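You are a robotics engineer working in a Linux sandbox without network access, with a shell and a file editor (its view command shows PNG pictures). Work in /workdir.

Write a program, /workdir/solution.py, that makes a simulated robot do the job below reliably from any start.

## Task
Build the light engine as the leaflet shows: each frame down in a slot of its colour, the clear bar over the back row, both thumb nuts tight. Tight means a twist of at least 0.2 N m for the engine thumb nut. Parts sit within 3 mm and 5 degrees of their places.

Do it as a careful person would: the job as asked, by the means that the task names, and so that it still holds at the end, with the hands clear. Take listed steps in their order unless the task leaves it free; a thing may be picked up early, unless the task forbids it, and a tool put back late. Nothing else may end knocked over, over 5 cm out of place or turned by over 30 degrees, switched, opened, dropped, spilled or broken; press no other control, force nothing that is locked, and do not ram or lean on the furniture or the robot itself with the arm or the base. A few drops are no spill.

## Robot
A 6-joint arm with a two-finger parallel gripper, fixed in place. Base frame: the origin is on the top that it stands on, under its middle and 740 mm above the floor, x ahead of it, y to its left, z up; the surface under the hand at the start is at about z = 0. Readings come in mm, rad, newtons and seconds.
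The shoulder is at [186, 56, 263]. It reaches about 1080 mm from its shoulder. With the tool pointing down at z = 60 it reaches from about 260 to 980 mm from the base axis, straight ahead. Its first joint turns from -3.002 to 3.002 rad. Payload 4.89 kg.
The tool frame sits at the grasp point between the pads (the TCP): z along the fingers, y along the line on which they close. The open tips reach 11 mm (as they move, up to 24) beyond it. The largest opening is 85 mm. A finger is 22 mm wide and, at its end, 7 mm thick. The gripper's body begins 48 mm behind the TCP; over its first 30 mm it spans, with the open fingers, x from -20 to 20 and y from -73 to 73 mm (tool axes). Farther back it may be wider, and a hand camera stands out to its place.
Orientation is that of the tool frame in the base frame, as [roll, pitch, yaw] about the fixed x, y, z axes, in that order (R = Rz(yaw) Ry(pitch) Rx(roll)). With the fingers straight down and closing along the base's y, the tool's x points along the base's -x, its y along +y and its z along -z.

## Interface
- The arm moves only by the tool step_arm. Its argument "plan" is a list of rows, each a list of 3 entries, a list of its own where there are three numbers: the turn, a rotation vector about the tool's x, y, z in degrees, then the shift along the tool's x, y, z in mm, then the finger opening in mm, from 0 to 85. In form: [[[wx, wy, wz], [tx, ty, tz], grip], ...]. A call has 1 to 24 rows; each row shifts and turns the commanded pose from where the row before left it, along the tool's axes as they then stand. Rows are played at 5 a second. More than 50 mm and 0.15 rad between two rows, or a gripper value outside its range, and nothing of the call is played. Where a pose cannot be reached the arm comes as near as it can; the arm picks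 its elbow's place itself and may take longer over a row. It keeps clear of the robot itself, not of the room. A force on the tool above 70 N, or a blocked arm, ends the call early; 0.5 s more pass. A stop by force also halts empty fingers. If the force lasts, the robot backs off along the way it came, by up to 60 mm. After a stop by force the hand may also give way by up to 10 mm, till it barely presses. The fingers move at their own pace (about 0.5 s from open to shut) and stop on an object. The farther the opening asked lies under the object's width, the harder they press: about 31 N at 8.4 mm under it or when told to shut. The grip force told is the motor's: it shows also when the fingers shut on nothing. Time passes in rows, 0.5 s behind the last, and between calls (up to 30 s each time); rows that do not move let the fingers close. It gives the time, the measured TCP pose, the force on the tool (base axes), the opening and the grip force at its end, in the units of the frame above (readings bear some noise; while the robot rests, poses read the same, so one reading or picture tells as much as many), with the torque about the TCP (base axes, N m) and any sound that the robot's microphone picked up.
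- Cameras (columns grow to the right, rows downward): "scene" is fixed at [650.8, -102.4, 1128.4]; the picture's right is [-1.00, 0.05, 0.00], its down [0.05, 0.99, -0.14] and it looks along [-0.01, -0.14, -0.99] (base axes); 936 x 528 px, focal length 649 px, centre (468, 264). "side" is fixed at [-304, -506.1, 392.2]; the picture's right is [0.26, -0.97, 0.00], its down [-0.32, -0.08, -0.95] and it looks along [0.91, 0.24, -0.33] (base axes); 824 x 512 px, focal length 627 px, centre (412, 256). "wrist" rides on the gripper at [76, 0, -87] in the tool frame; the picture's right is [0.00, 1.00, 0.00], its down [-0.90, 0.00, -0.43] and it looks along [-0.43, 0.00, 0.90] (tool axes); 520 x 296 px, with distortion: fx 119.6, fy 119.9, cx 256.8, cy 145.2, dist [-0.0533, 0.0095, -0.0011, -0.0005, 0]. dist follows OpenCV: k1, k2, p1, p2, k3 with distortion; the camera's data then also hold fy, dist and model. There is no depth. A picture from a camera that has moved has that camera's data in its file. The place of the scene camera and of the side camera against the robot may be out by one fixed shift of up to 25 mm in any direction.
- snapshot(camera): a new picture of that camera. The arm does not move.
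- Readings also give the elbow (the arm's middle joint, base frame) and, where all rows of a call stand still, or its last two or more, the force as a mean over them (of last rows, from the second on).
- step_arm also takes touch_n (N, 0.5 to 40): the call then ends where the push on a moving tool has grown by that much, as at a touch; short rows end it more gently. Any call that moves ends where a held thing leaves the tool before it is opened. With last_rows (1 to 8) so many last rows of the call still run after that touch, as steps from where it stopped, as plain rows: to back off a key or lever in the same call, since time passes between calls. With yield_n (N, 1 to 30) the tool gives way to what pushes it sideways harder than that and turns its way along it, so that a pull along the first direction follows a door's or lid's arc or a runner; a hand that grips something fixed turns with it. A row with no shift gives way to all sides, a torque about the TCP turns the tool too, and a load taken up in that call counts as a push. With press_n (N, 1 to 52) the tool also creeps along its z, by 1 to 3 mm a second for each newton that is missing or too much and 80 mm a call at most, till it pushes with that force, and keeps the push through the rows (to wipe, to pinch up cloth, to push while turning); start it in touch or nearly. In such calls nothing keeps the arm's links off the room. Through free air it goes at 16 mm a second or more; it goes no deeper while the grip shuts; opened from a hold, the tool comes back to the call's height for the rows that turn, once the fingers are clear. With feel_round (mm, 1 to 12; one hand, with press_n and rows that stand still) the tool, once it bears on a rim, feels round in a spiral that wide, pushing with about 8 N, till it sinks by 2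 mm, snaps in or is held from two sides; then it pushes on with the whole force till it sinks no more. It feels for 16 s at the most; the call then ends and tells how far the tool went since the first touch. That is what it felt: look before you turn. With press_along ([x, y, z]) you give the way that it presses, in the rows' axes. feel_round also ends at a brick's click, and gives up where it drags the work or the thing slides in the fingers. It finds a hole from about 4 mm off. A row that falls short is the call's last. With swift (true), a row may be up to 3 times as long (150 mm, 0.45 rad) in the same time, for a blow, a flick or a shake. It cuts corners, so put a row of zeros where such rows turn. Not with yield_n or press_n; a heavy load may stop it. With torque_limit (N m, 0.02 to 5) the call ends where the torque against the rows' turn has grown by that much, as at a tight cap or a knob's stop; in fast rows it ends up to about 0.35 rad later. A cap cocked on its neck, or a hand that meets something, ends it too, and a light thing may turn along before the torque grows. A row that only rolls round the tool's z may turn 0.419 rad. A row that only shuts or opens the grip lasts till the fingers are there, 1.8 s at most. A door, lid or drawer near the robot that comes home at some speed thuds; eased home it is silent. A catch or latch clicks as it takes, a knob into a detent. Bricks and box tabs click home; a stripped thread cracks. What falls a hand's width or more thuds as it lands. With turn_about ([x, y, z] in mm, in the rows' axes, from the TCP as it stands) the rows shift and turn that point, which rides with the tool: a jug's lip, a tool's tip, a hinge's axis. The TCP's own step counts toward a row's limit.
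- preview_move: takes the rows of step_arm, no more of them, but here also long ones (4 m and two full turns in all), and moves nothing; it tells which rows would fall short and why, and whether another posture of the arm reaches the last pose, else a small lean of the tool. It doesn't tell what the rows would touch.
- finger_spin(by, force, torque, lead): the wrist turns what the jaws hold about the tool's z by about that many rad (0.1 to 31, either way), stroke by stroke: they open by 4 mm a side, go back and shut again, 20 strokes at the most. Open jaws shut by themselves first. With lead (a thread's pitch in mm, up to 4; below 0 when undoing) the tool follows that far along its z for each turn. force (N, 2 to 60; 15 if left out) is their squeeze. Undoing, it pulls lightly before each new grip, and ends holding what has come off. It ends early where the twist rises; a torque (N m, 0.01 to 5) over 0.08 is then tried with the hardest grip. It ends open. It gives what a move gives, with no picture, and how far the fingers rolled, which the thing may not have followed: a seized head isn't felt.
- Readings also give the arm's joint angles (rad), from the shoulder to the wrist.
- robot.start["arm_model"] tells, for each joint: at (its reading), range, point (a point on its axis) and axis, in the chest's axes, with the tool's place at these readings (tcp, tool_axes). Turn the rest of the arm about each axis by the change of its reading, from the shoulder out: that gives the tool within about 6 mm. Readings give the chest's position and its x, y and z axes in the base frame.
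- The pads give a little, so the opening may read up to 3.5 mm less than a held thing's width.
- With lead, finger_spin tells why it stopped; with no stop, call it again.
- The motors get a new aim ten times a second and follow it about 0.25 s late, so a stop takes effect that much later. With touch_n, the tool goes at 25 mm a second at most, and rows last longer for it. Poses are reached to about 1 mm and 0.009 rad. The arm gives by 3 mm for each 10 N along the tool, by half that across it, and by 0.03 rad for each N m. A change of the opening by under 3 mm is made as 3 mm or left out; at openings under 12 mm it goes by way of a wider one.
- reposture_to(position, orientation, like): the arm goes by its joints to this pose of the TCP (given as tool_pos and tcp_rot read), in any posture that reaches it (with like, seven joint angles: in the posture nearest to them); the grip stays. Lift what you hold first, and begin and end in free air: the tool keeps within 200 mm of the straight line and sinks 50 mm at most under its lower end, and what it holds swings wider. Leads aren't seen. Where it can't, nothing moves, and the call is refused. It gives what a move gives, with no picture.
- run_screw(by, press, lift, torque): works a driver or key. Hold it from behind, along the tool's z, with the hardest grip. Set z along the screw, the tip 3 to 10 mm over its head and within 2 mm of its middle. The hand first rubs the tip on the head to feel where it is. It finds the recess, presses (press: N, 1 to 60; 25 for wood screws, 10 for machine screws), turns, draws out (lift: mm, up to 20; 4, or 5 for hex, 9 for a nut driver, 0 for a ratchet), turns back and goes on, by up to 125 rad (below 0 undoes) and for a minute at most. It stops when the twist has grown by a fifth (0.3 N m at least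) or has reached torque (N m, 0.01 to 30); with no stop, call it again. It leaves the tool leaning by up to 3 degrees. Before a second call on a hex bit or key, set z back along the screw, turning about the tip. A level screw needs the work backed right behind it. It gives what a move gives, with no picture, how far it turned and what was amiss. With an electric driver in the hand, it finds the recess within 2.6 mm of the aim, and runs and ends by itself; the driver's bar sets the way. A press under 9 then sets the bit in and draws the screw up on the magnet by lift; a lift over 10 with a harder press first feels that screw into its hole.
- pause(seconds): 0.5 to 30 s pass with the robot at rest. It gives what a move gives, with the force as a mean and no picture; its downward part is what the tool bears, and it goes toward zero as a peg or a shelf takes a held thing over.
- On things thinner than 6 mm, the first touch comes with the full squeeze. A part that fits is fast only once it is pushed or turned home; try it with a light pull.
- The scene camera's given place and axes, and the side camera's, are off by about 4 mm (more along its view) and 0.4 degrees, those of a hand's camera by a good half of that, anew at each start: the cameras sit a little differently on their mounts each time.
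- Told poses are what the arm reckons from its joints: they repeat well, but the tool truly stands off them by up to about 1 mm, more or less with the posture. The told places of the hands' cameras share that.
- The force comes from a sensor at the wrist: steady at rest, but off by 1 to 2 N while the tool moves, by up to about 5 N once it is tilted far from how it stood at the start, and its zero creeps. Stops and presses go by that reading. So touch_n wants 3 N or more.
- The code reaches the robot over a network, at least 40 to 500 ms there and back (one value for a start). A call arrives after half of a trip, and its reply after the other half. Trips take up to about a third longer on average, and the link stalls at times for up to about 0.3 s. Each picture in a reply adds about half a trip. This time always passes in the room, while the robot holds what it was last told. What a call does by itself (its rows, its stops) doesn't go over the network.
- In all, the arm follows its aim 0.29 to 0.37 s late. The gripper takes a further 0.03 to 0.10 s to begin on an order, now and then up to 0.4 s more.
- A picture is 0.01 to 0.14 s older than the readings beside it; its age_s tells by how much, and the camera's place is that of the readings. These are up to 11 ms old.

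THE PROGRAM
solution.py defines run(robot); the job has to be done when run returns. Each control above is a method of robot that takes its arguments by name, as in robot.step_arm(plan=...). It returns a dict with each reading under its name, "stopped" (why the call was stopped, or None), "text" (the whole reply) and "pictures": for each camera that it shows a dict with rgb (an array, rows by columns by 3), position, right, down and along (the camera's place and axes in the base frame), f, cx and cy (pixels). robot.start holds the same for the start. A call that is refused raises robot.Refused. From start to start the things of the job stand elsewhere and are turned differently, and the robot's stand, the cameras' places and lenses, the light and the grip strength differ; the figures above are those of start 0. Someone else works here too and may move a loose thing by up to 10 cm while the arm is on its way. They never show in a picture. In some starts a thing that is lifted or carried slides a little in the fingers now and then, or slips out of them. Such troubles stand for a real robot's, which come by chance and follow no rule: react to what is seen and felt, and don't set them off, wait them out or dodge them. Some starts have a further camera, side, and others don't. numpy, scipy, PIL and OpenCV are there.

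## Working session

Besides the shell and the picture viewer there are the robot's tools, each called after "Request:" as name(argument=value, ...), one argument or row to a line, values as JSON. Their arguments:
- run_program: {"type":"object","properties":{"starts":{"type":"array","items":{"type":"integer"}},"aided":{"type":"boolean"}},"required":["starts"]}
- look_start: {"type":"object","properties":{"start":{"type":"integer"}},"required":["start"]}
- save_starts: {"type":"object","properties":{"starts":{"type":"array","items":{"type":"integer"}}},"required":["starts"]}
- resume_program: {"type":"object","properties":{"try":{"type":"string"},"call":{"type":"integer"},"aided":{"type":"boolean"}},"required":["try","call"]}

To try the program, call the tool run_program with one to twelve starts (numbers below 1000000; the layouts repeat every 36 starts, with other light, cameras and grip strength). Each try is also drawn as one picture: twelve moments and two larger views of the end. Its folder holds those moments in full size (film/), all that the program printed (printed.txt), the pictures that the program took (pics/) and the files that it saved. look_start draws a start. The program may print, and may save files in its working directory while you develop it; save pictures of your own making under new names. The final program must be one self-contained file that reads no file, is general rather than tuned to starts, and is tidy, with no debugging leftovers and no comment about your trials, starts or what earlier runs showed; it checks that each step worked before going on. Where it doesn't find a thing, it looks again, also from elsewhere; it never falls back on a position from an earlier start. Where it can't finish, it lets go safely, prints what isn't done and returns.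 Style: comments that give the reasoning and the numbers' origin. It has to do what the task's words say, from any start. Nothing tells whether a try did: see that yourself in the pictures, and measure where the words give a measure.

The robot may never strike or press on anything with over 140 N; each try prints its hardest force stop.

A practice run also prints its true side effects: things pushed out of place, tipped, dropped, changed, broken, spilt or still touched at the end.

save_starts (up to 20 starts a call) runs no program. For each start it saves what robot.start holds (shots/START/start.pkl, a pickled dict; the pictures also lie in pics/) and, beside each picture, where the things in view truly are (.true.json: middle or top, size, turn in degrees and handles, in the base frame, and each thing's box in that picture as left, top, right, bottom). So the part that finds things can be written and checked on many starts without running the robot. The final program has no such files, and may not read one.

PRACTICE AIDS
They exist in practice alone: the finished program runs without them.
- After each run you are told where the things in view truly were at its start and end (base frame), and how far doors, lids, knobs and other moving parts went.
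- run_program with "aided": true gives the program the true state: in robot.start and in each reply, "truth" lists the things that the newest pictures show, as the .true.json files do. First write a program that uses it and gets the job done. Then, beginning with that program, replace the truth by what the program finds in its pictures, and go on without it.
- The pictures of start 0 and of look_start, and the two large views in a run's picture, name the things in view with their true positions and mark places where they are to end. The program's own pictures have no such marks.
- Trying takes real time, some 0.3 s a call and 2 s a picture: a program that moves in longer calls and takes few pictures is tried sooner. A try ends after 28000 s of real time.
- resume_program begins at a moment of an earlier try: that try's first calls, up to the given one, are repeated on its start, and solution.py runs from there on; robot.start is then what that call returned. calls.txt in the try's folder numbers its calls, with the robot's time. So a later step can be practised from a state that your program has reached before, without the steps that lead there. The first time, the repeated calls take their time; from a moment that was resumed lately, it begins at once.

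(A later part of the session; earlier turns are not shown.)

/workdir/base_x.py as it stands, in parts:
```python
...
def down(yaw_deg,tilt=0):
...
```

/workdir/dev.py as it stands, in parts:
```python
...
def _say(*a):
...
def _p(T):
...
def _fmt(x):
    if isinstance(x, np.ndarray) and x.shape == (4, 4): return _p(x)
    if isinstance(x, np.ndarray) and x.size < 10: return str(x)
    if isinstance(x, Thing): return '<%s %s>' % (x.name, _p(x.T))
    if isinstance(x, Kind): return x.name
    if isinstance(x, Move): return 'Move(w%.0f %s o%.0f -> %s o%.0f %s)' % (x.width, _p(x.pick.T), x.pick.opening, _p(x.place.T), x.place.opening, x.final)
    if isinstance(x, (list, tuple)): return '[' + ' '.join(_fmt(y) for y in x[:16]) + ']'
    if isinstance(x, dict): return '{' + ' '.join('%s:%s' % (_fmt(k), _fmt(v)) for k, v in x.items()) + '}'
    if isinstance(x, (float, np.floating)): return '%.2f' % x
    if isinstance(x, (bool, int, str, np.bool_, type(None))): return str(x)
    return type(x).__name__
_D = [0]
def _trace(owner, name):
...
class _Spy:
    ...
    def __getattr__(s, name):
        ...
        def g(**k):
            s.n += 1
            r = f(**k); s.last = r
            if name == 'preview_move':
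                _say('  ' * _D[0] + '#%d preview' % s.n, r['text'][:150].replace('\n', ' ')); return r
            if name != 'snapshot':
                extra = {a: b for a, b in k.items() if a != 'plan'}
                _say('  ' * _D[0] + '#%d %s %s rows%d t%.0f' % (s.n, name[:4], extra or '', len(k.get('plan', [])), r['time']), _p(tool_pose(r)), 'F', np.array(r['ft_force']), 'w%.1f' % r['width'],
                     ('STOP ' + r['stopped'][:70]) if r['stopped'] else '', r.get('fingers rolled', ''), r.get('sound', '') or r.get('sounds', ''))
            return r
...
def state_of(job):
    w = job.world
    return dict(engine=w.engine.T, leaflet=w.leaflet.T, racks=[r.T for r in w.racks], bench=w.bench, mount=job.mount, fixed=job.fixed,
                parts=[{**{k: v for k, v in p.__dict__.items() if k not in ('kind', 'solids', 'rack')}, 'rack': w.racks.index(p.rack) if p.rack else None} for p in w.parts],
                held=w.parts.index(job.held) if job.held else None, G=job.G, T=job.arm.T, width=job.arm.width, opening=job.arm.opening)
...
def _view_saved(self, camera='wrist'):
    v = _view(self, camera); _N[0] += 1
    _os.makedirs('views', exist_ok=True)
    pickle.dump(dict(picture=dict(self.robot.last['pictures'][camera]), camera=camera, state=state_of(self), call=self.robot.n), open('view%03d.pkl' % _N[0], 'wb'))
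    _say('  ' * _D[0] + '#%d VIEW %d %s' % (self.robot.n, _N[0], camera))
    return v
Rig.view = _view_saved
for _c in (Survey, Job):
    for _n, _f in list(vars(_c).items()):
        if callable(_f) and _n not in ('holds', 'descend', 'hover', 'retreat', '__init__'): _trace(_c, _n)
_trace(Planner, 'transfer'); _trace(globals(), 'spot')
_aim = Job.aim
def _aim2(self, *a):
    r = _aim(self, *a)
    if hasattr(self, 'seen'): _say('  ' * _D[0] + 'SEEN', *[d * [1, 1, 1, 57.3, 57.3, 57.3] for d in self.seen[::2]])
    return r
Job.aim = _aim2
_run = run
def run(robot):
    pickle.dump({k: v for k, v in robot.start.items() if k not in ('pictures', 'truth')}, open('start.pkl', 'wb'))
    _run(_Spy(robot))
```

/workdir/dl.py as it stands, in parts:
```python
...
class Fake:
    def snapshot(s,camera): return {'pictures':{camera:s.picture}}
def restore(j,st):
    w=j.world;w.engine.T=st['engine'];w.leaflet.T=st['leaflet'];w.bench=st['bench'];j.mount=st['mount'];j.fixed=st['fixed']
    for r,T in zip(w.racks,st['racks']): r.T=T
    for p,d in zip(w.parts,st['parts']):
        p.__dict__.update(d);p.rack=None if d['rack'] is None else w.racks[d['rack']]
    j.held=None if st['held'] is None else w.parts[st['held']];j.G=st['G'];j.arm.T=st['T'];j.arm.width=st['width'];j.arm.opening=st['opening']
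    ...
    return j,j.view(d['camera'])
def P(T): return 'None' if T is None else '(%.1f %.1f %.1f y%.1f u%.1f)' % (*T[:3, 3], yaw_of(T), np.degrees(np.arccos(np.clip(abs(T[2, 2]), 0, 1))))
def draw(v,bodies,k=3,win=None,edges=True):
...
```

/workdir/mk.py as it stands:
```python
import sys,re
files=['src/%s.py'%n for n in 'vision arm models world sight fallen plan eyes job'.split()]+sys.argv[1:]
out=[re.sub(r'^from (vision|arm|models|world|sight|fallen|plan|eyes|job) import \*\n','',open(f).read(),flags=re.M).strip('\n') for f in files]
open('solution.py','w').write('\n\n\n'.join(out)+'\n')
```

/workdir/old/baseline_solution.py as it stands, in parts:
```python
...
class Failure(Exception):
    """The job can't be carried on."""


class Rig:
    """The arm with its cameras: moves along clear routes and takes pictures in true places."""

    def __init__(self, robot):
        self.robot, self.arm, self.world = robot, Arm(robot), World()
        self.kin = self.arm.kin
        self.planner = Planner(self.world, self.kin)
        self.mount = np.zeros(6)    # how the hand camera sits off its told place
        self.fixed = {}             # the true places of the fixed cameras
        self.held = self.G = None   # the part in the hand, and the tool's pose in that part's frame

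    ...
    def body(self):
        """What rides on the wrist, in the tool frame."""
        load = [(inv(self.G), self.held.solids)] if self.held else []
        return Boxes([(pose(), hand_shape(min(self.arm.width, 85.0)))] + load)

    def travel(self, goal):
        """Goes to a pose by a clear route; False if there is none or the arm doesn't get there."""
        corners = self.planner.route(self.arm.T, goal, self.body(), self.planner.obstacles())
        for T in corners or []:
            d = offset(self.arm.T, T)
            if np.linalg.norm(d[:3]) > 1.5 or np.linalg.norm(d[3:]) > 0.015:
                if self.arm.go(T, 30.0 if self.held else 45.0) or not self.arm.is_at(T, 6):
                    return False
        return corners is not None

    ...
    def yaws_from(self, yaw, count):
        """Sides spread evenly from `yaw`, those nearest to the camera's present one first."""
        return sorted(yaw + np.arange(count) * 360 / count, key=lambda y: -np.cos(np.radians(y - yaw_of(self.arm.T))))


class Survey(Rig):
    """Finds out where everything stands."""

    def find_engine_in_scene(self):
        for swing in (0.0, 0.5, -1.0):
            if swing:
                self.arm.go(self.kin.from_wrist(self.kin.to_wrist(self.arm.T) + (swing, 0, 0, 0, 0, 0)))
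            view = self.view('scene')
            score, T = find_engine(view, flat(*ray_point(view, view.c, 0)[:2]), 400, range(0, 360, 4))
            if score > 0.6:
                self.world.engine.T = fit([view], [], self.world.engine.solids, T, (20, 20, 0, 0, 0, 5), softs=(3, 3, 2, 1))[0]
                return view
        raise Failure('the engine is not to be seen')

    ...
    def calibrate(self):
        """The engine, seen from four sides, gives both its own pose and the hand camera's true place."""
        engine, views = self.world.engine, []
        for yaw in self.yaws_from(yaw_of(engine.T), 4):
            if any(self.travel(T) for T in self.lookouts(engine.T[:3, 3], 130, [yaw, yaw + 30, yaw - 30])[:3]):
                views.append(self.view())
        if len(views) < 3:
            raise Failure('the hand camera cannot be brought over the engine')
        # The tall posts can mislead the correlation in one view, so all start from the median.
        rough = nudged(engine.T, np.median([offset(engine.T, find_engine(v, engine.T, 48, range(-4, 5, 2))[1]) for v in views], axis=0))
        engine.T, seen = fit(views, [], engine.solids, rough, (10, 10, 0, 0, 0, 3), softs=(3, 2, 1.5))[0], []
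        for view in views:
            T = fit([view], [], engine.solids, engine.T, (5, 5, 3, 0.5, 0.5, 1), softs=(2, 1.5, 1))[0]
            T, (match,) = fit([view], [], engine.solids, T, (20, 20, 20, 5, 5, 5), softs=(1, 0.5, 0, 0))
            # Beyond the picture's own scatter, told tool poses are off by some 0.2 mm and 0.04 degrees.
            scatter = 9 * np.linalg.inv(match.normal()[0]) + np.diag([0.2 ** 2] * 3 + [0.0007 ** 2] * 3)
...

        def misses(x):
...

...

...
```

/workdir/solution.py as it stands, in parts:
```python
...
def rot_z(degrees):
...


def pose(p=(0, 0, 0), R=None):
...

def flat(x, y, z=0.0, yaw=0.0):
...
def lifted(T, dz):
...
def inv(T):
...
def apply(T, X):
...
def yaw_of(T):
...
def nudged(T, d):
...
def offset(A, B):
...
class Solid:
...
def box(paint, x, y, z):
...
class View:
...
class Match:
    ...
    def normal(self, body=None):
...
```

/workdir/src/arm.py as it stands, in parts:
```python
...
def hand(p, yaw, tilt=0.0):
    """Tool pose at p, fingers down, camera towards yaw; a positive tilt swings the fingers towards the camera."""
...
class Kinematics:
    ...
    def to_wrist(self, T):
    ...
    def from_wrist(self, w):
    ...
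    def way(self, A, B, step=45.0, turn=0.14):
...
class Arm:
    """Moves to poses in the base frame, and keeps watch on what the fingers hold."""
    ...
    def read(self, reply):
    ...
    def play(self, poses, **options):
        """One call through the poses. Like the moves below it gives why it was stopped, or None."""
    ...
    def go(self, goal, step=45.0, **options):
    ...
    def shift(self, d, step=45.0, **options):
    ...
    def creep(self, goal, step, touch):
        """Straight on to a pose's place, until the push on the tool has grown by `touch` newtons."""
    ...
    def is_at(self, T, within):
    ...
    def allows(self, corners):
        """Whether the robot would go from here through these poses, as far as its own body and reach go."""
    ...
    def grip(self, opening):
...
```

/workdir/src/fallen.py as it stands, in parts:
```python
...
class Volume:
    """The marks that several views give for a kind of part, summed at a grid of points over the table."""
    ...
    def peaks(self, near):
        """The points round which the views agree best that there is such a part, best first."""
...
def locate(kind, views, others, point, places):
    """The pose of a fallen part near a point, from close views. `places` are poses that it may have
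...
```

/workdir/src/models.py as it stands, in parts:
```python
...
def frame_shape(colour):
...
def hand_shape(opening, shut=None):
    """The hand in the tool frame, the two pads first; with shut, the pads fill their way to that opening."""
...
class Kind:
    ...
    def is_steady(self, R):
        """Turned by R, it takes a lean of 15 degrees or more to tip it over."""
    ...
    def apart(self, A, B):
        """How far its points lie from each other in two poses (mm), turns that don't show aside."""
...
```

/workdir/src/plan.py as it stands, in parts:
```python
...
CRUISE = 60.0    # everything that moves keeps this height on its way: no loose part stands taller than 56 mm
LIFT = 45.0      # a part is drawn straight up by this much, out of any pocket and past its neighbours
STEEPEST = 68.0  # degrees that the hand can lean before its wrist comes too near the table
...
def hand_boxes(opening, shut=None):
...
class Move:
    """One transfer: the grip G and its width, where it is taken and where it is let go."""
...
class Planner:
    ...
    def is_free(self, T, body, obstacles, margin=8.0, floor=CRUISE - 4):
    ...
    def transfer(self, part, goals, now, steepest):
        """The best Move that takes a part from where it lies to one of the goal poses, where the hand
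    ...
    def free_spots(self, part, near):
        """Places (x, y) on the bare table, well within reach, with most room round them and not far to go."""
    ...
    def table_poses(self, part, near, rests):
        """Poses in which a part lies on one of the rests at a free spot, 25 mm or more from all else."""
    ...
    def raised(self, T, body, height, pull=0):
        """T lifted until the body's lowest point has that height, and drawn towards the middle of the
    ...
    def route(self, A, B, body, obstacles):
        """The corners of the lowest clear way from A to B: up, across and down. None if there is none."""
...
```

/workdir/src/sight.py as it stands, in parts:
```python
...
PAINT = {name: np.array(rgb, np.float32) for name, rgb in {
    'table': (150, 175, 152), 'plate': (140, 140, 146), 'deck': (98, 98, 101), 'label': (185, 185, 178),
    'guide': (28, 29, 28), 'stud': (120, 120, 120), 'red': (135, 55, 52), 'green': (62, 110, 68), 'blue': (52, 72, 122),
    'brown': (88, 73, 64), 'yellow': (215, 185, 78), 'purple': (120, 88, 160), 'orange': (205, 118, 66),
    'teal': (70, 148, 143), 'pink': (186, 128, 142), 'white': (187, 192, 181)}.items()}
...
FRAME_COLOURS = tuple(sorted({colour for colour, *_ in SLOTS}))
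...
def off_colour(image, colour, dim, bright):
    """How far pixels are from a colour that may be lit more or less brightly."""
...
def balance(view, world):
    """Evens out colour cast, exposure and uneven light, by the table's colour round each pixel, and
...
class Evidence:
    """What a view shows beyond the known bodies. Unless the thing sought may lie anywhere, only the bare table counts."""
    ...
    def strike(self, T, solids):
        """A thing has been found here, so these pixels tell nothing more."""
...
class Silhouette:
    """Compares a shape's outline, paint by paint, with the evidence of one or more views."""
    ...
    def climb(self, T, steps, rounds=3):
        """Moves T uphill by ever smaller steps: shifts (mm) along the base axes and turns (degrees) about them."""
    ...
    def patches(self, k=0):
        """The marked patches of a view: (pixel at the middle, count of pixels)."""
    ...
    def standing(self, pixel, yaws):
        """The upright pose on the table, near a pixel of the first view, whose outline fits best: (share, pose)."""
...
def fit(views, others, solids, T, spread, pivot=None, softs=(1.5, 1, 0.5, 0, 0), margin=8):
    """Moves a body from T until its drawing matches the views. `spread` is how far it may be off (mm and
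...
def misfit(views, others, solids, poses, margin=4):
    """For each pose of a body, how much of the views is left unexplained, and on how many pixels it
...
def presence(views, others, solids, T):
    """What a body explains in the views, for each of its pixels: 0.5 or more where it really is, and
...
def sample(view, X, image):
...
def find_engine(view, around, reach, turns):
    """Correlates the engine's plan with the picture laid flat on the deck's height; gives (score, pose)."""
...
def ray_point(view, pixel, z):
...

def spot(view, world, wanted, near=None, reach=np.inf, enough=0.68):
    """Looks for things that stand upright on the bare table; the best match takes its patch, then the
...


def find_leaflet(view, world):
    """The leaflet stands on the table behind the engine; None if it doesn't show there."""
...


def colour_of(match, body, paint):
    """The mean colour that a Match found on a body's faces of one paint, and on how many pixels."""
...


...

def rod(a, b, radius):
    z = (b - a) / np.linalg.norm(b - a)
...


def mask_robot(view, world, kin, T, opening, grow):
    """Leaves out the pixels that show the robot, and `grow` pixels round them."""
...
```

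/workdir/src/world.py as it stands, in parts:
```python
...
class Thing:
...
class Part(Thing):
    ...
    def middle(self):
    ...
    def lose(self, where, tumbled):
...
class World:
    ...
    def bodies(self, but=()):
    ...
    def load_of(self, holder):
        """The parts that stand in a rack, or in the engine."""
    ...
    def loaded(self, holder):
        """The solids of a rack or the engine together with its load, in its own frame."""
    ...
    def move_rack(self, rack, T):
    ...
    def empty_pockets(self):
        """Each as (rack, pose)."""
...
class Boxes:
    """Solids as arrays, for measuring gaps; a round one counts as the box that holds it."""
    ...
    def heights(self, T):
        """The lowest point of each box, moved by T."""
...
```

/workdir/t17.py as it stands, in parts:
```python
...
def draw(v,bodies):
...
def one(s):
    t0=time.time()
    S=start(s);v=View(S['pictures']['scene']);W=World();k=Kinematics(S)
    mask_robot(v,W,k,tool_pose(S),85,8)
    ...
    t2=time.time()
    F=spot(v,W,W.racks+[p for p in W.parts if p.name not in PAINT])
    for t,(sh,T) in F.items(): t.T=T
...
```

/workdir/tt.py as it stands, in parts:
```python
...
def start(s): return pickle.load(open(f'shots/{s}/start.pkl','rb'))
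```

View /workdir/v/a.png

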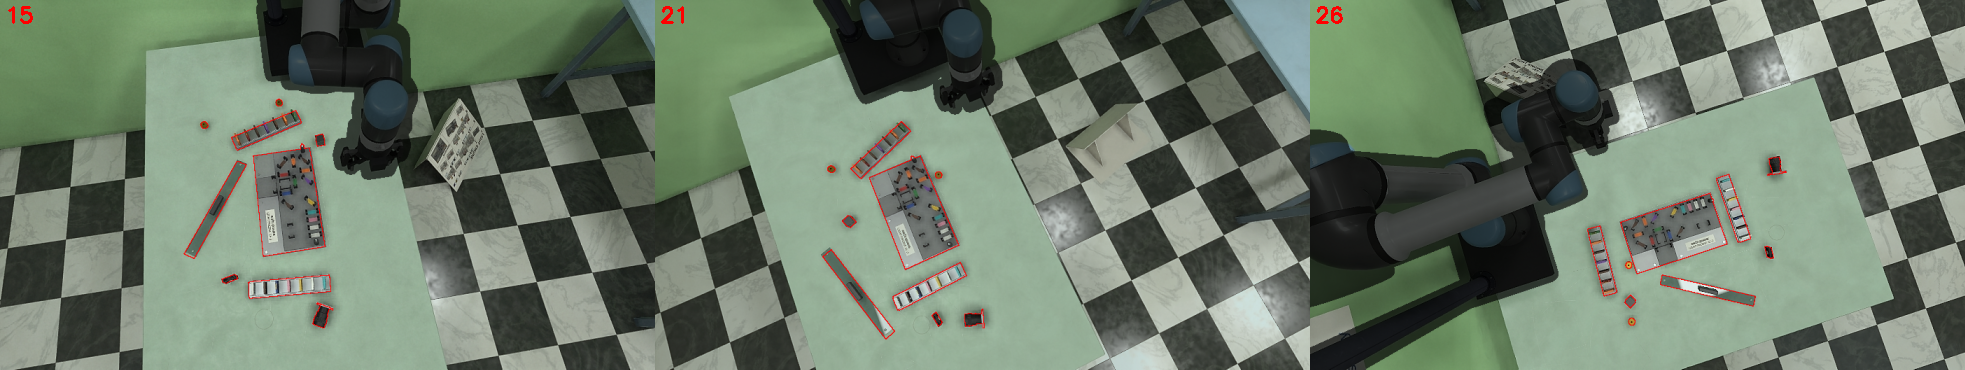

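```bash
cd /workdir && cat > src/eyes.py <<'E'
from fallen import *
from plan import *
from arm import *

# ---------------------------------------------------------------------------------------------
# Looking about.
# ---------------------------------------------------------------------------------------------

class Failure(Exception):
    """The job can't be carried on."""


class Rig:
    """The arm with its cameras: moves along clear routes and takes pictures in true places."""

    def __init__(self, robot):
        self.robot, self.arm, self.world = robot, Arm(robot), World()
        self.kin = self.arm.kin
        self.planner = Planner(self.world, self.kin)
        self.mount = np.zeros(6)    # how the hand camera sits off its told place
        self.scene = None           # the true place of the scene camera
        self.held = self.G = None   # the part in the hand, and the tool's pose in that part's frame

    def view(self, camera='wrist'):
        view = View(self.robot.snapshot(camera=camera)['pictures'][camera])
        if camera == 'wrist':
            view.T = nudged(view.T, self.mount)
        elif self.scene is not None:
            view.T = self.scene
        mask_robot(view, self.world, self.kin, self.arm.T, self.arm.width, 2 if camera == 'wrist' else 8)
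        return view

    def picture(self, camera='wrist'):
        """A view whose colours can be compared with PAINT."""
        view = self.view(camera)
        balance(view, self.world)
        return view

    def body(self):
        """What rides on the wrist, in the tool frame."""
        if self.held:
            return Boxes([(pose(), hand_shape(self.arm.width)), (inv(self.G), self.held.solids)])
        return hand_boxes(round(min(max(self.arm.width, self.arm.opening), 85)))

    def travel(self, goal):
        """Goes to a pose by a clear route; False if there is none or the arm doesn't get there."""
        corners = self.planner.route(self.arm.T, goal, self.body(), self.planner.obstacles())
        if corners is None or not self.arm.allows(corners):
            return False
        for T in corners:
            if not self.arm.is_at(T, 1.5) and (self.arm.go(T, 30.0 if self.held else 45.0) or not self.arm.is_at(T, 6)):
                return False
        return True

    def yaws_from(self, yaw, count):
        """Sides spread evenly from `yaw`, those nearest to the camera's present one first."""
        return sorted(yaw + np.arange(count) * 360 / count, key=lambda y: -np.cos(np.radians(y - yaw_of(self.arm.T))))

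    def go_over(self, point, height, yaws, aside=0.0, tilt=0.0):
        """Brings the hand camera over a point, on the first side of `yaws` where there is room. With
        `aside` the fingers stay that far beyond the point, so that they don't hide it."""
        body, obstacles, found = self.body(), self.planner.obstacles(), []
        for (k, yaw), lean, dz in itertools.product(enumerate(yaws), (0, 20, -20, 40, -40), (0, 40, 100)):
            T = hand((point[0], point[1], 0), yaw, tilt + lean) @ pose((-aside, 0, -height - dz))
            if self.planner.is_free(T, body, obstacles, 12):
                found.append((k + abs(lean) / 10 + dz / 40, T))
        return any(self.travel(T) for _, T in sorted(found, key=lambda f: f[0])[:4])

    def look(self, *where):
        """A list with the picture from go_over's place, or an empty one if the hand can't get there."""
        return [self.picture()] if self.go_over(*where) else []


class Survey(Rig):
    """Finds out where everything stands."""

    def find_engine_in_scene(self):
        """The engine's rough pose. If the arm hides it, the arm swings aside at its present height."""
        for swing in (0.0, 0.5, -1.0):
            if swing:
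                self.arm.go(self.kin.from_wrist(self.kin.to_wrist(self.arm.T) + (swing, 0, 0, 0, 0, 0)), touch_n=5)
            view = self.view('scene')
            score, T = find_engine(view, flat(*ray_point(view, view.c, 0)[:2]), 400, range(0, 360, 4))
            if score > 0.6:
                self.world.engine.T = fit([view], [], self.world.engine.solids, T, (20, 20, 0, 0, 0, 5), softs=(3, 3, 2, 1))[0]
                return view
        raise Failure('the engine is not to be seen')

    def align(self, view):
        """Moves the scene camera's place until its picture agrees with where the engine is."""
        engine = self.world.engine
        seen = find_engine(view, engine.T, 40, (-2, 0, 2))[1]
        seen = fit([view], [], engine.solids, seen, (20, 20, 0, 0, 0, 5), softs=(3, 2))[0]
        view.T = engine.T @ inv(seen) @ view.T
        seen = fit([view], [], engine.solids, engine.T, (20, 20, 20, 0.5, 0.5, 0.5), view.T, (2, 1, 0.5, 0.5))[0]
        self.scene = view.T = engine.T @ inv(seen) @ view.T
        balance(view, self.world)
        self.world.leaflet.T = find_leaflet(view, self.world)

    def calibrate(self):
        """The engine, seen from four sides, gives both its own pose and the hand camera's true place."""
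        engine = self.world.engine
        views = [self.view() for yaw in self.yaws_from(yaw_of(engine.T), 4) if self.go_over(engine.T[:3, 3], 130, [yaw, yaw + 30, yaw - 30])]
        if len(views) < 3:
            raise Failure('the hand camera cannot be brought over the engine')
        # The tall posts can mislead the correlation in one view, so all start from the median.
        rough = nudged(engine.T, np.median([offset(engine.T, find_engine(v, engine.T, 48, range(-4, 5, 2))[1]) for v in views], axis=0))
        engine.T, seen = fit(views, [], engine.solids, rough, (10, 10, 0, 0, 0, 3), softs=(3, 2, 1.5))[0], []
        for view in views:
            T = fit([view], [], engine.solids, engine.T, (5, 5, 3, 0.5, 0.5, 1), softs=(2, 1.5, 1))[0]
            T, (match,) = fit([view], [], engine.solids, T, (20, 20, 20, 5, 5, 5), softs=(1, 0.5, 0, 0))
            # Beyond the picture's own scatter, told tool poses are off by some 0.2 mm and 0.04 degrees.
            scatter = 9 * np.linalg.inv(match.normal()[0]) + np.diag([0.2 ** 2] * 3 + [0.0007 ** 2] * 3)
            seen.append((view.T, inv(T) @ view.T, np.linalg.cholesky(np.linalg.inv(scatter)).T))

        def misses(x):
            T = engine.T @ flat(x[6], x[7], 0, x[8])
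            return np.concatenate([firm @ offset(T @ local, nudged(told, x[:6])) for told, local, firm in seen] + [x[:3] / 3, x[3:6] / 0.006])

        x = least_squares(misses, np.zeros(9), x_scale='jac', loss='cauchy', f_scale=2.0).x
        self.mount, engine.T = x[:6], engine.T @ flat(x[6], x[7], 0, x[8])

    def sweep(self, near):
        """Ever more views: from both sides of a point, then from all round the engine. Each comes with one
        by the scene camera, since the arm now hides another part of the table."""
        across = self.arm.T[:3, 1] * (70, 70, 0)
        around = apply(self.world.engine.T, [(x, y, 0) for x in (-380, 0, 380) for y in (-260, 40)])
        for point in [near + across, near - across] + sorted(around, key=lambda p: np.linalg.norm(p - near)):
            yield self.look(point, 140, self.yaws_from(yaw_of(self.arm.T), 4), 20) + [self.picture('scene')]

    def unplaced(self):
        """The things that should stand upright on the table, but it isn't known where."""
        parts = [p for p in self.world.parts if not (p.tumbled or p is self.held or p.name in FRAME_COLOURS)]
        return [t for t in self.world.racks + parts if t.T is None]

    def note(self, view):
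        """Enters those of them that a view shows."""
        for thing, T in spot(view, self.world, self.unplaced()).items():
            thing.T = T

    def refresh(self, view, point):
        """Settles the upright parts on the table round a point, and looks for those that have been moved."""
        world = self.world
        for part in world.parts:
            if part.T is None or part.rack or part.fitted or part.tumbled or np.linalg.norm(part.middle() - point) > 110 + part.kind.radius:
                continue
            others = world.bodies([part])
            shape = Silhouette(part.solids, [Evidence(view, others)])
            T = shape.climb(part.T, (4, 4, 0, 0, 0, 4))
            inside, marks = next(shape.draw(T, 0))
            if shape.share(T) > 0.6:
                part.T = fit([view], others, part.solids, T, (4, 4, 0, 0, 0, 6))[0]
            elif marks[inside].sum() < -0.3 * inside.sum():
                part.lose(part.middle(), tumbled=False)
        if self.unplaced():
            self.note(view)

    def rack_views(self, rack):
        """One view over each half of a rack, with the fingers beside it, so that all frames show their tops."""
        yaws = self.yaws_from(yaw_of(rack.T), 2)
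        yaws += [yaw + turn for yaw in yaws for turn in (40, -40)]
        return [view for y in (-70, 70) for view in self.look(apply(rack.T, (0, y, 0)), 100, yaws, 45)]

    def fit_rack(self, rack, solids, views):
        """The pose of a rack. Its pockets repeat every 36 mm, so the fit starts from several places along it."""
        others = self.world.bodies([rack] + self.world.load_of(rack))
        tries = [fit(views, others, solids, rack.T @ flat(0, y), (10, 10, 0, 0, 0, 4), softs=(4, 3, 2, 1))[0] for y in range(-36, 37, 18)]
        T = tries[np.argmin(misfit(views, others, solids, tries)[:, 0])]
        return fit(views, others, solids, T, (3, 3, 0, 0, 0, 1), softs=(1, 0.5, 0))

    def read_racks(self):
        """Reads the colour of each frame's top, and shares the leaflet's colours out among the pockets."""
        frames = [Solid(s.paint.replace('white', str(k)), P @ s.T, 2 * s.half) for k, P in enumerate(POCKETS) for s in frame_shape('white')]
        pockets = []
        for rack in self.world.racks:
            views = self.rack_views(rack)
            if not views:
                raise Failure('the hand camera cannot be brought over a rack')
            rack.T, matches = self.fit_rack(rack, rack.solids + frames, views)
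            pockets += [(rack, P, top_colour(matches, str(k))) for k, P in enumerate(POCKETS)]
        parts = [p for p in self.world.parts if p.name in FRAME_COLOURS]
        for i, j in zip(*linear_sum_assignment([[colour_miss(colour, p.name) for p in parts] for *_, colour in pockets])):
            rack, P, _ = pockets[i]
            parts[j].rack, parts[j].T = rack, rack.T @ P

    def survey(self):
        world = self.world
        scene = self.find_engine_in_scene()
        self.align(scene)
        self.calibrate()
        self.align(scene)
        self.note(scene)
        sweep = self.sweep(apply(world.engine.T, (0, -100, 0)))
        while self.unplaced() and (views := next(sweep, None)):
            for view in views[::-1]:
                self.note(view)
        if any(rack.T is None for rack in world.racks):
            raise Failure('a rack of frames is not to be seen')
        self.read_racks()
        for part in self.unplaced():
            part.lose(world.engine.T[:3, 3], tumbled=False)

    def settle_rack(self, rack, views):
        """Racks stand loose and shift a little as frames are drawn or dropped."""
        world = self.world
        others = world.bodies([rack] + world.load_of(rack))
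        world.move_rack(rack, fit(views, others, world.loaded(rack), rack.T, (3, 3, 0, 0, 0, 1), softs=(2, 1, 0.5))[0])

    def find_rack(self, rack):
        """Finds a rack that may have been moved, with all that stands in it."""
        world = self.world
        ghost = Thing('loaded rack', world.loaded(rack))
        for view in itertools.chain.from_iterable(itertools.islice(self.sweep(rack.T[:3, 3]), 3)):
            found = spot(view, world, [ghost], [rack] + world.load_of(rack))
            if found and np.linalg.norm(found[ghost][:3, 3] - rack.T[:3, 3]) < 130:
                world.move_rack(rack, min((found[ghost] @ S for S in HALF_TURN), key=lambda T: np.linalg.norm(offset(rack.T, T)[3:])))
                break
        world.move_rack(rack, self.fit_rack(rack, ghost.solids, self.rack_views(rack))[0])

    def examine(self, part, point):
        """Looks closely at a point from three sides, and enters the part if it lies there."""
        world, kind = self.world, part.kind
        height = 45 + max(kind.radius, point[2])
        views = [view for yaw in self.yaws_from(yaw_of(self.arm.T), 3) for view in self.look(point, height, [yaw, yaw + 30, yaw - 30], 30, -15)]
        if len(views) < 2:
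            return False
        for rack in world.racks:
            if np.linalg.norm(rack.T[:3, 3] - point) < 170:
                self.settle_rack(rack, views)
        pockets = world.empty_pockets() if part.name in FRAME_COLOURS else []
        seats = [world.engine.T @ seat for k, seat in world.steps if k is kind or (pockets and k.name in FRAME_COLOURS)]
        T = locate(kind, views, world.bodies(), point, [P for _, P in pockets] + seats)
        if presence(views, world.bodies(), part.solids, T) < 0.45:
            return False
        part.T, part.tumbled = T, True
        part.rack = next((rack for rack, P in pockets if kind.apart(T, P) < 3), None)
        return True

    def search(self, part):
        """Finds a part that has fallen or isn't where it was."""
        world, views, tried = self.world, [], []
        self.arm.grip(85)
        for station, new in enumerate(self.sweep(part.last)):
            views += new
            for view in new:
                self.refresh(view, part.last)
            if part.T is not None:
                return
            if station > 0:
                volume = Volume(part.kind, views, world.bodies(), world.bench.min(0), world.bench.max(0), 5.0)
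                fresh = [p for p in volume.peaks(part.last) if all(np.linalg.norm((p - q)[:2]) > 25 for q in tried)]
                for point in fresh[:2]:
                    tried.append(point)
                    if self.examine(part, point):
                        return
        raise Failure(f'the {part.name} part is not to be found')
E
cat > src/job.py <<'E'
from eyes import *

# ---------------------------------------------------------------------------------------------
# The job.
# ---------------------------------------------------------------------------------------------

class Job(Survey):
    def ways_on(self, part, seat):
        """Where a part may go next, best first, as (holder, poses, steepest lean of the hand): its
        seat, or else a place where it can be taken anew with a better grip."""
        world, kind, near = self.world, part.kind, self.arm.T[:3, 3] if part.T is None else part.middle()
        yield world.engine, [world.engine.T @ seat], 50
        if part.name in FRAME_COLOURS:
            for rack in sorted(world.racks, key=lambda rack: np.linalg.norm(rack.T[:3, 3] - near)):
                yield rack, [P for r, P in world.empty_pockets() if r is rack], STEEPEST
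        # Upright is best; what lies upside down gets there by way of its side.
        for rests in (RESTS[:1], RESTS[1:5], RESTS[5:]):
            yield None, self.planner.table_poses(part, near, [R for R in rests if kind.is_steady(R)]), STEEPEST

    def over(self, T, body, entry=0.0):
        """The pose above T from which the hand looks and goes down."""
        return self.planner.raised(lifted(T, max(LIFT * (entry == 0), entry + 10)), body, CRUISE)

    def choose(self, part, seat):
        """The best Move for a part, of those that the robot can carry out; None if there is none."""
        planner = self.planner
        for holder, goals, steepest in self.ways_on(part, seat):
            for _ in range(5):
                move = goals and planner.transfer(part, goals, self.arm.T, steepest)
                if not move:
                    break
                body = Boxes([(pose(), hand_shape(move.width)), (inv(move.G), part.solids)])
                up, across = lifted(move.pick.T, LIFT), self.over(move.place.T, body, part.kind.entry)
                fetch = planner.route(self.arm.T, up, hand_boxes(move.pick.opening), planner.obstacles())
                bring = planner.route(up, across, body, planner.obstacles([part]))
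                if fetch is None or not self.arm.allows(fetch + [move.pick.T]):
                    planner.barred.append(move.pick.T)
                elif bring is None or not self.arm.allows(fetch + bring + [move.place.T]):
                    planner.barred.append(move.place.T)
                else:
                    move.holder = holder
                    return move
        return None

    def inspect(self, part, move):
        """Settles a part's pose from the posture in which it will be taken, so that the arm's own
        errors cancel. False if it isn't there."""
        world = self.world
        self.arm.grip(move.pick.opening)
        if not self.travel(self.over(move.pick.T, self.body())):
            self.planner.barred.append(move.pick.T)
            return False
        view, point = self.picture(), part.middle()
        if part.rack:
            self.settle_rack(part.rack, [view])
        self.refresh(view, point)
        if part.T is None:
            return False
        T, matches = fit([view], world.bodies([part]), part.solids, part.T, (1.5, 1.5, 0, 0, 0, 1.5), pose(part.middle()), (1, 0.5, 0))
        if presence([view], world.bodies([part]), part.solids, T) > 0.2:
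            part.T = T
            return part.name != 'fan' or self.read_label(part, view)
        if part.rack:
            self.find_rack(part.rack)
            point = part.middle()
        part.lose(point, part.tumbled)
        return False

    def read_label(self, fan, view):
        """The fan's outline doesn't tell its front from its back; only the label on its hub does."""
        side = label_side(view, fan.T)
        for yaw in self.yaws_from(yaw_of(fan.T) + 90, 2):
            if side == 0:
                side = sum(label_side(v, fan.T) for v in self.look(fan.middle(), 75, [yaw, yaw + 30, yaw - 30], 30, -15))
        if side > 0:
            fan.T = fan.T @ HALF_TURN[1]
        return side != 0

    def retreat(self):
        self.arm.go(self.planner.raised(lifted(self.arm.T, LIFT), self.body(), 0), 15)

    def pick(self, part, move):
        """Takes a part and lifts it; False if the hand doesn't find it as it was seen."""
        arm, stance = self.arm, move.pick
        if abs(arm.opening - stance.opening) > 1:
            arm.grip(stance.opening)
        if not self.travel(lifted(stance.T, LIFT)):
            self.planner.barred.append(stance.T)
            return False
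        arm.creep(stance.T, 4, 5)
        if arm.T[2, 3] - stance.T[2, 3] < 2:
            arm.grip(0)
            # The pads give, so the opening reads up to 3.5 mm under the width.
            if -3.5 < arm.width - move.width < 2.5:
                # The pads have centred and squared the part; only along their faces does it lie as it stood.
                self.held, self.G, arm.load = part, nudged(move.G, offset(stance.T, arm.T) * (1, 0, 1, 0, 1, 0)), arm.width
                part.T = part.rack = None
                if not arm.creep(lifted(arm.T, LIFT), 5, 15):
                    return True
                self.held = None
            arm.grip(stance.opening)
        self.planner.barred.append(stance.T)
        part.lose(apply(stance.T @ inv(move.G), part.kind.centre), tumbled=True)
        self.retreat()
        return False

    def aim(self, holder, target, trust):
        """Looks at the part in the hand and at its place, and gives the tool pose that brings it there.
        Parts slide down in the fingers; otherwise the grip as it was taken is known better than a
        picture tells it, unless that differs clearly or is to be trusted."""
        world, part, view = self.world, self.held, self.view()
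        load = self.arm.T @ inv(self.G)
        if holder:
            others = world.bodies([holder] + world.load_of(holder)) + [(load, part.solids)]
            seen = fit([view], others, world.loaded(holder), holder.T, (1, 1, 0.3, 0, 0, 0.15), softs=(1, 0.5, 0))[0]
            target = seen @ inv(holder.T) @ target
        seen = fit([view], world.bodies(), part.solids, load, (2, 0.3, 3, 0.3, 4, 0.5), self.arm.T)[0]
        moved = apply(seen, part.kind.centre) - apply(load, part.kind.centre)
        if not (trust or np.linalg.norm(moved[:2]) > 2.5 or np.linalg.norm(offset(load, seen)[3:]) > 0.1):
            seen = lifted(load, moved[2])
        return target @ inv(seen) @ self.arm.T

    def lower(self, goal, entry):
        """Lowers the part in the hand till it bears; True if it has then gone in by most of `entry`."""
        arm = self.arm
        arm.go(lifted(goal, arm.T[2, 3] - goal[2, 3]))
        arm.creep(lifted(goal, entry + 5), 5, 6)
        for feel in (True, False):
            # Friction in a guide can stop the hand early, so it pushes on for as long as the part sinks.
            for _ in range(3):
                before = arm.T[2, 3]
                arm.creep(lifted(goal, -6), 1.5, 8)
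                if arm.T[2, 3] < goal[2, 3] + 1 or before - arm.T[2, 3] < 0.4:
                    break
            if arm.T[2, 3] - goal[2, 3] < 0.45 * entry:
                return True
            if feel:
                arm.play([arm.T] * 2, press_n=9, feel_round=3, press_along=(-arm.T[2, :3]).tolist())
                goal = pose((*arm.T[:2, 3], goal[2, 3]), arm.T[:3, :3])
        return False

    def place(self, move):
        """Brings the part in the hand to its place and lets it go; False if it is still in the hand."""
        arm, part = self.arm, self.held
        target, entry = move.place.T @ inv(move.G), part.kind.entry
        above = self.over(move.place.T, self.body(), entry)
        for attempt in range(4):
            if not self.travel(above):
                break
            # The bar's holes lie so far apart that the least turn in the fingers matters.
            goal = self.aim(move.holder, target, attempt % 2 != (part.tumbled or part.name == 'bar'))
            if np.linalg.norm(offset(goal, move.place.T)[3:]) > 0.06 and not self.planner.stance(goal, move.width, 6, self.planner.obstacles()):
                break
            if self.lower(goal, entry if move.holder else 12):
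                arm.grip(move.place.opening)
                self.held, part.T, part.fitted = None, target, move.holder is self.world.engine
                part.rack, part.tumbled = None if part.fitted else move.holder, target[2, 2] < 0.99 and not part.fitted
                self.retreat()
                return True
            arm.shift((0, 0, above[2, 3] - arm.T[2, 3]), 5)
        self.planner.barred.append(move.place.T)
        return False

    def unload(self):
        """Sets down whatever is in the hand on a free spot, just as it is held."""
        arm, part = self.arm, self.held
        for x, y in self.planner.free_spots(part, arm.T[:3, 3]):
            for yaw in (0, 45, -45, 90, -90):
                T = pose((x, y, 0), rot_z(yaw) @ arm.T[:3, :3])
                if self.travel(self.planner.raised(T, self.body(), CRUISE)):
                    arm.creep(lifted(arm.T, -hand_boxes(round(arm.width)).heights(arm.T).min()), 4, 5)
                    arm.grip(min(arm.width + 20, 85))
                    self.held = None
                    part.lose(arm.T[:3, 3].copy(), tumbled=True)
                    return self.retreat()
        raise Failure(f'there is no way to set the {part.name} part down')

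    def after_slip(self):
        """Rises with the fingers still shut, so that they brush nothing."""
        part, self.held = self.held, None
        part.lose(self.arm.T[:3, 3].copy(), tumbled=True)
        self.arm.go(self.planner.raised(self.arm.T, self.body(), CRUISE + 25), 10, touch_n=15)
        if self.arm.width > 2:
            self.held = part
            self.unload()

    def stands_fitted(self, part, views):
        """Whether the views show a part in its seat, within the 3 mm and 5 degrees that are allowed."""
        others = self.world.bodies([part])
        T = fit(views, others, part.solids, part.T, (1.5, 1.5, 2, 1.5, 1.5, 1.5), pose(part.middle()), (1, 0.5, 0))[0]
        return presence(views, others, part.solids, T) > 0.25 and np.linalg.norm(apply(T, part.kind.centre) - part.middle()) < 3

    def advance(self, part, seat):
        """One try at bringing a part to its seat, or nearer to that."""
        world = self.world
        if part.T is None:
            self.search(part)
            if part.kind.apart(part.T, world.engine.T @ seat) < 3 and part.name != 'fan':
                part.T, part.fitted = world.engine.T @ seat, True
                return
        move = self.choose(part, seat)
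        if move and not self.inspect(part, move):
            return
        move = move and self.choose(part, seat)
        if not move:
            # What was barred may not be in the way once the part has been looked at again.
            self.planner.barred.clear()
            part.lose(part.middle(), tumbled=True)
        elif self.pick(part, move):
            if not self.place(move):
                self.unload()
            elif part.fitted and not self.stands_fitted(part, [self.view()]):
                part.lose(part.middle(), tumbled=True)

    def install(self, part, seat):
        self.planner.barred.clear()
        for _ in range(10):
            try:
                self.advance(part, seat)
            except Slip:
                self.after_slip()
            if part.fitted:
                return
        raise Failure(f'the {part.name} part does not go into its place')

    def tighten(self, nut):
        """Runs a nut down its stud and tightens it."""
        arm, planner, world = self.arm, self.planner, self.world
        # The finger tips end just under the knurled head, and the wrist starts from the middle of its range.
        tools = [hand(nut.T[:3, 3] + (0, 0, 9 + tip(25)), yaw) for yaw in range(0, 360, 30)]
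        arm.grip(39)
        T = next((T for T in sorted(tools, key=lambda T: abs(self.kin.to_wrist(T)[5])) if self.travel(lifted(T, 30))), None)
        if T is None:
            raise Failure('the hand cannot be brought over a thumb nut')
        arm.creep(T, 3, 5)
        stopped = None
        for _ in range(5):
            # Half as much again as the 0.2 N m that count as tight; the thread's pitch is 1 mm.
            stopped = arm.read(self.robot.finger_spin(by=12.5, force=15, lead=1.0, torque=0.3))
            if stopped:
                break
        arm.opening = 39
        self.retreat()
        nut.T = lifted(nut.T, POST_TOP + 3 - nut.T[2, 3])
        return 'torque asked' in (stopped or '') and self.stands_fitted(nut, [self.view()])

    def build(self):
        self.survey()
        for part, (_, seat) in zip(self.world.parts, self.world.steps):
            self.install(part, seat)
            if part.name == 'nut' and not self.tighten(part):
                raise Failure('a thumb nut is not tight')
        self.arm.grip(85)
        views = [view for yaw in self.yaws_from(yaw_of(self.world.engine.T), 2) for view in self.look(self.world.engine.T[:3, 3], 130, [yaw + 90])]
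        print([(p.name, self.stands_fitted(p, views)) for p in self.world.parts])


def run(robot):
    job = Job(robot)
    try:
        job.build()
    except (Failure, robot.Refused) as reason:
        print('Not done:', reason)
E
python3 - <<'E'
def sub(f,a,b,n=1):
    s=open(f).read(); assert s.count(a)>=1,(f,a); open(f,'w').write(s.replace(a,b) if n==0 else s.replace(a,b,n))
f='/workdir/src/sight.py'
s=open(f).read()
i,j=s.index('def spot('),s.index('def find_leaflet')
s=s[:i]+'''def spot(view, world, wanted, but=()):
    """Looks for things that stand upright on the bare table; the best match takes its patch, then the
    next best. Gives their poses. True matches share 0.7 or more of their outline with the marks."""
    evidence = Evidence(view, world.bodies(but))
    found, tried, left = {}, {}, list(wanted)
    while left:
        offers = []
        for thing in {t.name: t for t in reversed(left)}.values():
            solids = thing.solids + [box('grey', (-18, 18), (P[1, 3] - 3, P[1, 3] + 3), (6, 46)) for P in POCKETS if thing.name == 'rack']
            shape = Silhouette(solids, [evidence])
            for pixel, count in shape.patches():
                key = (thing.name, count, *pixel)
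                if key not in tried:
                    size = next(shape.draw(flat(*ray_point(view, pixel, 10)[:2]), 0))[0].sum()
                    if 0.3 * size < count < 25 * size:
                        tried[key] = shape.standing(pixel, range(0, {'nut': 1, 'lens': 360}.get(thing.name, 180), 15))
                if key in tried:
                    offers.append((*tried[key], thing, solids))
        share, T, thing, solids = max(offers, key=lambda offer: offer[0], default=(0, None, None, None))
        if share < 0.68:
            break
        found[thing] = T
        left.remove(thing)
        evidence.strike(T, solids)
    return found


'''+s[j:]
i,j=s.index('def colour_of('),s.index('def rod(')
s=s[:i]+'''def top_colour(matches, paint):
    """The mean colour that Matches found on their first body's top faces of one paint."""
    faces = [(m.area[k], m.colours[k]) for m in matches for k, face in enumerate(m.faces) if face == (0, paint, 2)]
    return sum((area * colour for area, colour in faces), np.zeros(3)) / (sum(area for area, _ in faces) + 1e-6)


def colour_miss(colour, name):
    """How far a colour is from a paint, for its brightness."""
    return off_colour(colour, PAINT[name], 0.55, 1.45) / (20 + np.linalg.norm(colour))


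def label_side(view, T):
    """Along which way of the fan's y its label faces: -1 or 1, or 0 if the view shows neither hub well.
    The label reads about 130 and the bare hub about 15."""
    eye = apply(inv(T), view.T[:3, 3]) - (0, 0, 20)
    side = np.sign(eye[1])
    hub = apply(T, [[(x, 6 * side, 20 + z) for x in (-3, 0, 3)] for z in (-3, 0, 3)])
    if abs(eye[1]) < 0.3 * np.linalg.norm(eye) or sample(view, hub, view.valid).min() < 1:
        return 0
    return side if sample(view, hub, view.rgb).mean() > 60 else -side


'''+s[j:]
open(f,'w').write(s)
E
sed -i 's/F=spot(v,W,W.racks+\[p for p in W.parts if p.name not in PAINT\])/F={k:(1,T) for k,T in spot(v,W,W.racks+[p for p in W.parts if p.name not in PAINT]).items()}/' t17.py
python3 - <<'E'
s=open('/workdir/dev.py').read()
s=s.replace("mount=job.mount, fixed=job.fixed,","mount=job.mount, scene=job.scene,")
s=s.replace("_say('  ' * _D[0] + '#%d preview' % s.n, r['text'][:150].replace('\\n', ' ')); return r","""if 'would fall short' in r: _say('  ' * _D[0] + '#%d preview' % s.n, r['text'][:170].replace('\\n', ' '))
                return r""")
s=s.replace("r.get('sound', '') or r.get('sounds', ''))","r.get('sound', '') or r.get('sounds', ''), r['text'][:260].replace('\\n', ' ') if 'feel_round' in k else '')")
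s=s.replace("extra = {a: b for a, b in k.items() if a != 'plan'}","extra = ','.join('%s%s' % (a[:2], b) for a, b in k.items() if a not in ('plan', 'press_along'))")
s=s.replace("('STOP ' + r['stopped'][:70])","('STOP ' + r['stopped'].replace('stopped in row', '').replace('the force on the tool changed', 'TOUCH')[:40])")
s=s.replace("    _os.makedirs('views', exist_ok=True)\n","")
s=s.replace("'Move(w%.0f %s o%.0f -> %s o%.0f %s)' % (x.width, _p(x.pick.T), x.pick.opening, _p(x.place.T), x.place.opening, x.final)","'Move(w%.0f %s o%.0f -> %s o%.0f %s)' % (x.width, _p(x.pick.T), x.pick.opening, _p(x.place.T), x.place.opening, x.holder and x.holder.name)")
s=s.replace("yaw_of(T), np.degrees(np.arccos(np.clip(abs(T[2, 2]), 0, 1))))","yaw_of(T), np.degrees(np.arccos(np.clip(T[2, 2], -1, 1))))")
i=s.index('for _c in (Survey, Job):')
s=s[:i]+'''for _c in (Survey, Job):
    for _n, _f in list(vars(_c).items()):
        if callable(_f) and _n not in ('over', 'retreat', '__init__', 'ways_on', 'sweep', 'unplaced', 'note', 'settle_rack', 'align', 'build'): _trace(_c, _n)
def _note(name, f, args):
    def g(*a, **k):
        r = f(*a, **k)
        if r is not None and not (isinstance(r, dict) and not r): _say('  ' * _D[0] + '=', name, *[_fmt(a[i]) for i in args], _fmt(r))
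        return r
    return g
spot = _note('spot', spot, ()); presence = _note('presence', presence, (3,)); label_side = _note('label', label_side, ()); top_colour = _note('colour', top_colour, ())
Volume.peaks = _note('peaks', Volume.peaks, ())
_route = Planner.route
def _route2(self, A, B, *a):
    r = _route(self, A, B, *a)
    if r is None: _say('  ' * _D[0] + '= NOROUTE', _p(A), _p(B))
    return r
Planner.route = _route2
_aim = Job.aim
def _aim2(self, holder, target, trust):
    r = _aim(self, holder, target, trust)
    _say('  ' * _D[0] + '= aim-nominal', (r - target @ self.G)[:3, 3], np.degrees(Rotation.from_matrix(r[:3, :3] @ (target @ self.G)[:3, :3].T).as_rotvec()))
    return r
Job.aim = _aim2
_run = run
def run(robot):
    pickle.dump({k: v for k, v in robot.start.items() if k not in ('pictures', 'truth')}, open('start.pkl', 'wb'))
    _run(_Spy(robot))
'''
open('/workdir/dev.py','w').write(s)
s=open('/workdir/dl.py').read()
s=s.replace("j.fixed=st['fixed']","j.scene=st['scene'] if 'scene' in st else st['fixed'].get('scene')").replace("np.clip(abs(T[2, 2]), 0, 1)","np.clip(T[2, 2], -1, 1)")
open('/workdir/dl.py','w').write(s)
E
python3 mk.py dev.py && python3 -c "import ast;ast.parse(open('solution.py').read())"; python3 -m pyflakes solution.py 2>&1 | head; python3 --version
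```

```text
python3.13: No module named pyflakes
Python 3.13.15
```

```bash
cd /workdir && cat > drop.py <<'E'
# ---- development only: lets parts fall on purpose, and goes on after a failure ----
_rng = np.random.default_rng()
_todo = {}
_travel = Rig.travel
def _travel2(self, goal):
    part = self.held
    if part and _todo.get(id(part), 0) > 0:
        _todo[id(part)] -= 1
        corners = self.planner.route(self.arm.T, goal, self.body(), self.planner.obstacles())
        poses = [T for A, B in zip([self.arm.T] + corners, corners) for T in self.kin.way(A, B, 30.0)]
        k = _rng.integers(0, len(poses)) + 1
        while k > 20:
            self.arm.play(poses[:10]); poses = poses[10:]; k -= 10
        rows = self.arm.rows(poses[:k + 2])
        for row in rows[k - 1:]: row[2] = min(85.0, self.arm.width + 14)
        self.arm.load = None
        self.arm.read(self.robot.step_arm(plan=rows))
        _say('DROPPED', part.name, _p(self.arm.T))
        self.arm.grip(0)
        raise Slip
    return _travel(self, goal)
Rig.travel = _travel2
_install = Job.install
def _install2(self, part, seat):
    k = self.world.parts.index(part)
    if k not in ONLY: return
    _todo[id(part)] = int(_rng.random() < DROP.get(part.name, DROP['*']))
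    t = self.robot.last.get('time'); n = self.robot.n
    try:
        _install(self, part, seat)
        _say('RESULT', k, part.name, 'ok', self.robot.n - n)
    except Failure as e:
        _say('RESULT', k, part.name, 'FAILED', e); print('FAILED', k, e)
        if self.held: self.held = None; self.arm.grip(60)
        part.T = None; part.tumbled = True
Job.install = _install2
_tighten = Job.tighten
Job.tighten = lambda self, nut: _tighten(self, nut) if nut.fitted else True
_sf = Job.stands_fitted
Job.stands_fitted = lambda self, p, v: p.T is not None and _sf(self, p, v)
E
echo "ONLY=[0,1]; DROP={'*':1.0}" > cfg.py; python3 mk.py dev.py drop.py cfg.py
```

```text
(no output)
```

Request:
run_program(
  starts=[3],
)

```text
start 3: the program ran to its end; ended at 345 s after 209 calls; force stops 0; side effects: none; picture: runs/023_start3/film.png
truly, at the start (base frame, mm): relay lens middle [275.0, -376.0, 26.0], turned -5.0 degrees; red picture panel middle [278.0, -340.0, 31.0], turned -5.0 degrees; fold mirror middle [282.0, -304.0, 26.0], turned -5.0 degrees; purple dichroic mirror middle [285.0, -268.0, 26.0], turned -5.0 degrees; fold mirror middle [288.0, -232.0, 26.0], turned -5.0 degrees; relay lens middle [292.0, -197.0, 26.0], turned -5.0 degrees; green picture panel middle [295.0, -161.0, 31.0], turned -5.0 degrees; lens array middle [779.0, -388.0, 26.0], turned 0.0 degrees; fold mirror middle [779.0, -352.0, 26.0], turned 0.0 degrees; blue picture panel middle [779.0, -316.0, 31.0], turned 0.0 degrees; polarising plate middle [779.0, -280.0, 26.0], turned 0.0 degrees; yellow dichroic mirror middle [779.0, -244.0, 26.0], turned 0.0 degrees; lens array middle [779.0, -208.0, 26.0], turned 0.0 degrees; condenser lens middle [778.0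, -172.0, 26.0], turned 0.0 degrees; combining prism middle [184.0, -283.0, 17.0], turned -178.0 degrees; flanged zoom lens middle [905.0, -251.0, 24.0], turned 36.0 degrees
truly, at the end (base frame, mm): relay lens middle [275.0, -376.0, 26.0], turned -5.0 degrees; red picture panel middle [463.0, -270.0, 37.0], turned 90.0 degrees; fold mirror middle [282.0, -305.0, 26.0], turned -5.0 degrees; purple dichroic mirror middle [285.0, -268.0, 26.0], turned -5.0 degrees; fold mirror middle [288.0, -232.0, 26.0], turned -5.0 degrees; relay lens middle [292.0, -197.0, 26.0], turned -5.0 degrees; green picture panel middle [295.0, -161.0, 31.0], turned -5.0 degrees; lens array middle [779.0, -388.0, 26.0], turned 0.0 degrees; fold mirror middle [779.0, -352.0, 26.0], turned 0.0 degrees; blue picture panel middle [779.0, -316.0, 31.0], turned 0.0 degrees; polarising plate middle [779.0, -280.0, 26.0], turned 0.0 degrees; yellow dichroic mirror middle [779.0, -244.0, 26.0], turned 0.0 degrees; lens array middle [779.0, -208.0, 26.0], turned 0.0 degrees; condenser lens middle [778.0, -172.0, 26.0], turned 0.0 degrees; combining prism middle [497.0, -270.0, 29.0], turned -90.0 degrees; flanged zoom lens middle [905.0, -251.0, 24.0], turned 36.0 degrees
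[('prism', np.True_), ('red', np.True_), ('green', np.True_), ('blue', np.True_), ('brown', np.True_), ('brown', np.True_), ('brown', np.True_), ('yellow', np.True_), ('purple', np.True_), ('orange', np.True_), ('orange', np.True_), ('teal', np.True_), ('pink', np.True_), ('white', np.True_), ('white', np.True_), ('fan', np.True_), ('lens', np.True_), ('bar', np.True_), ('nut', np.True_), ('nut', np.True_)]
```

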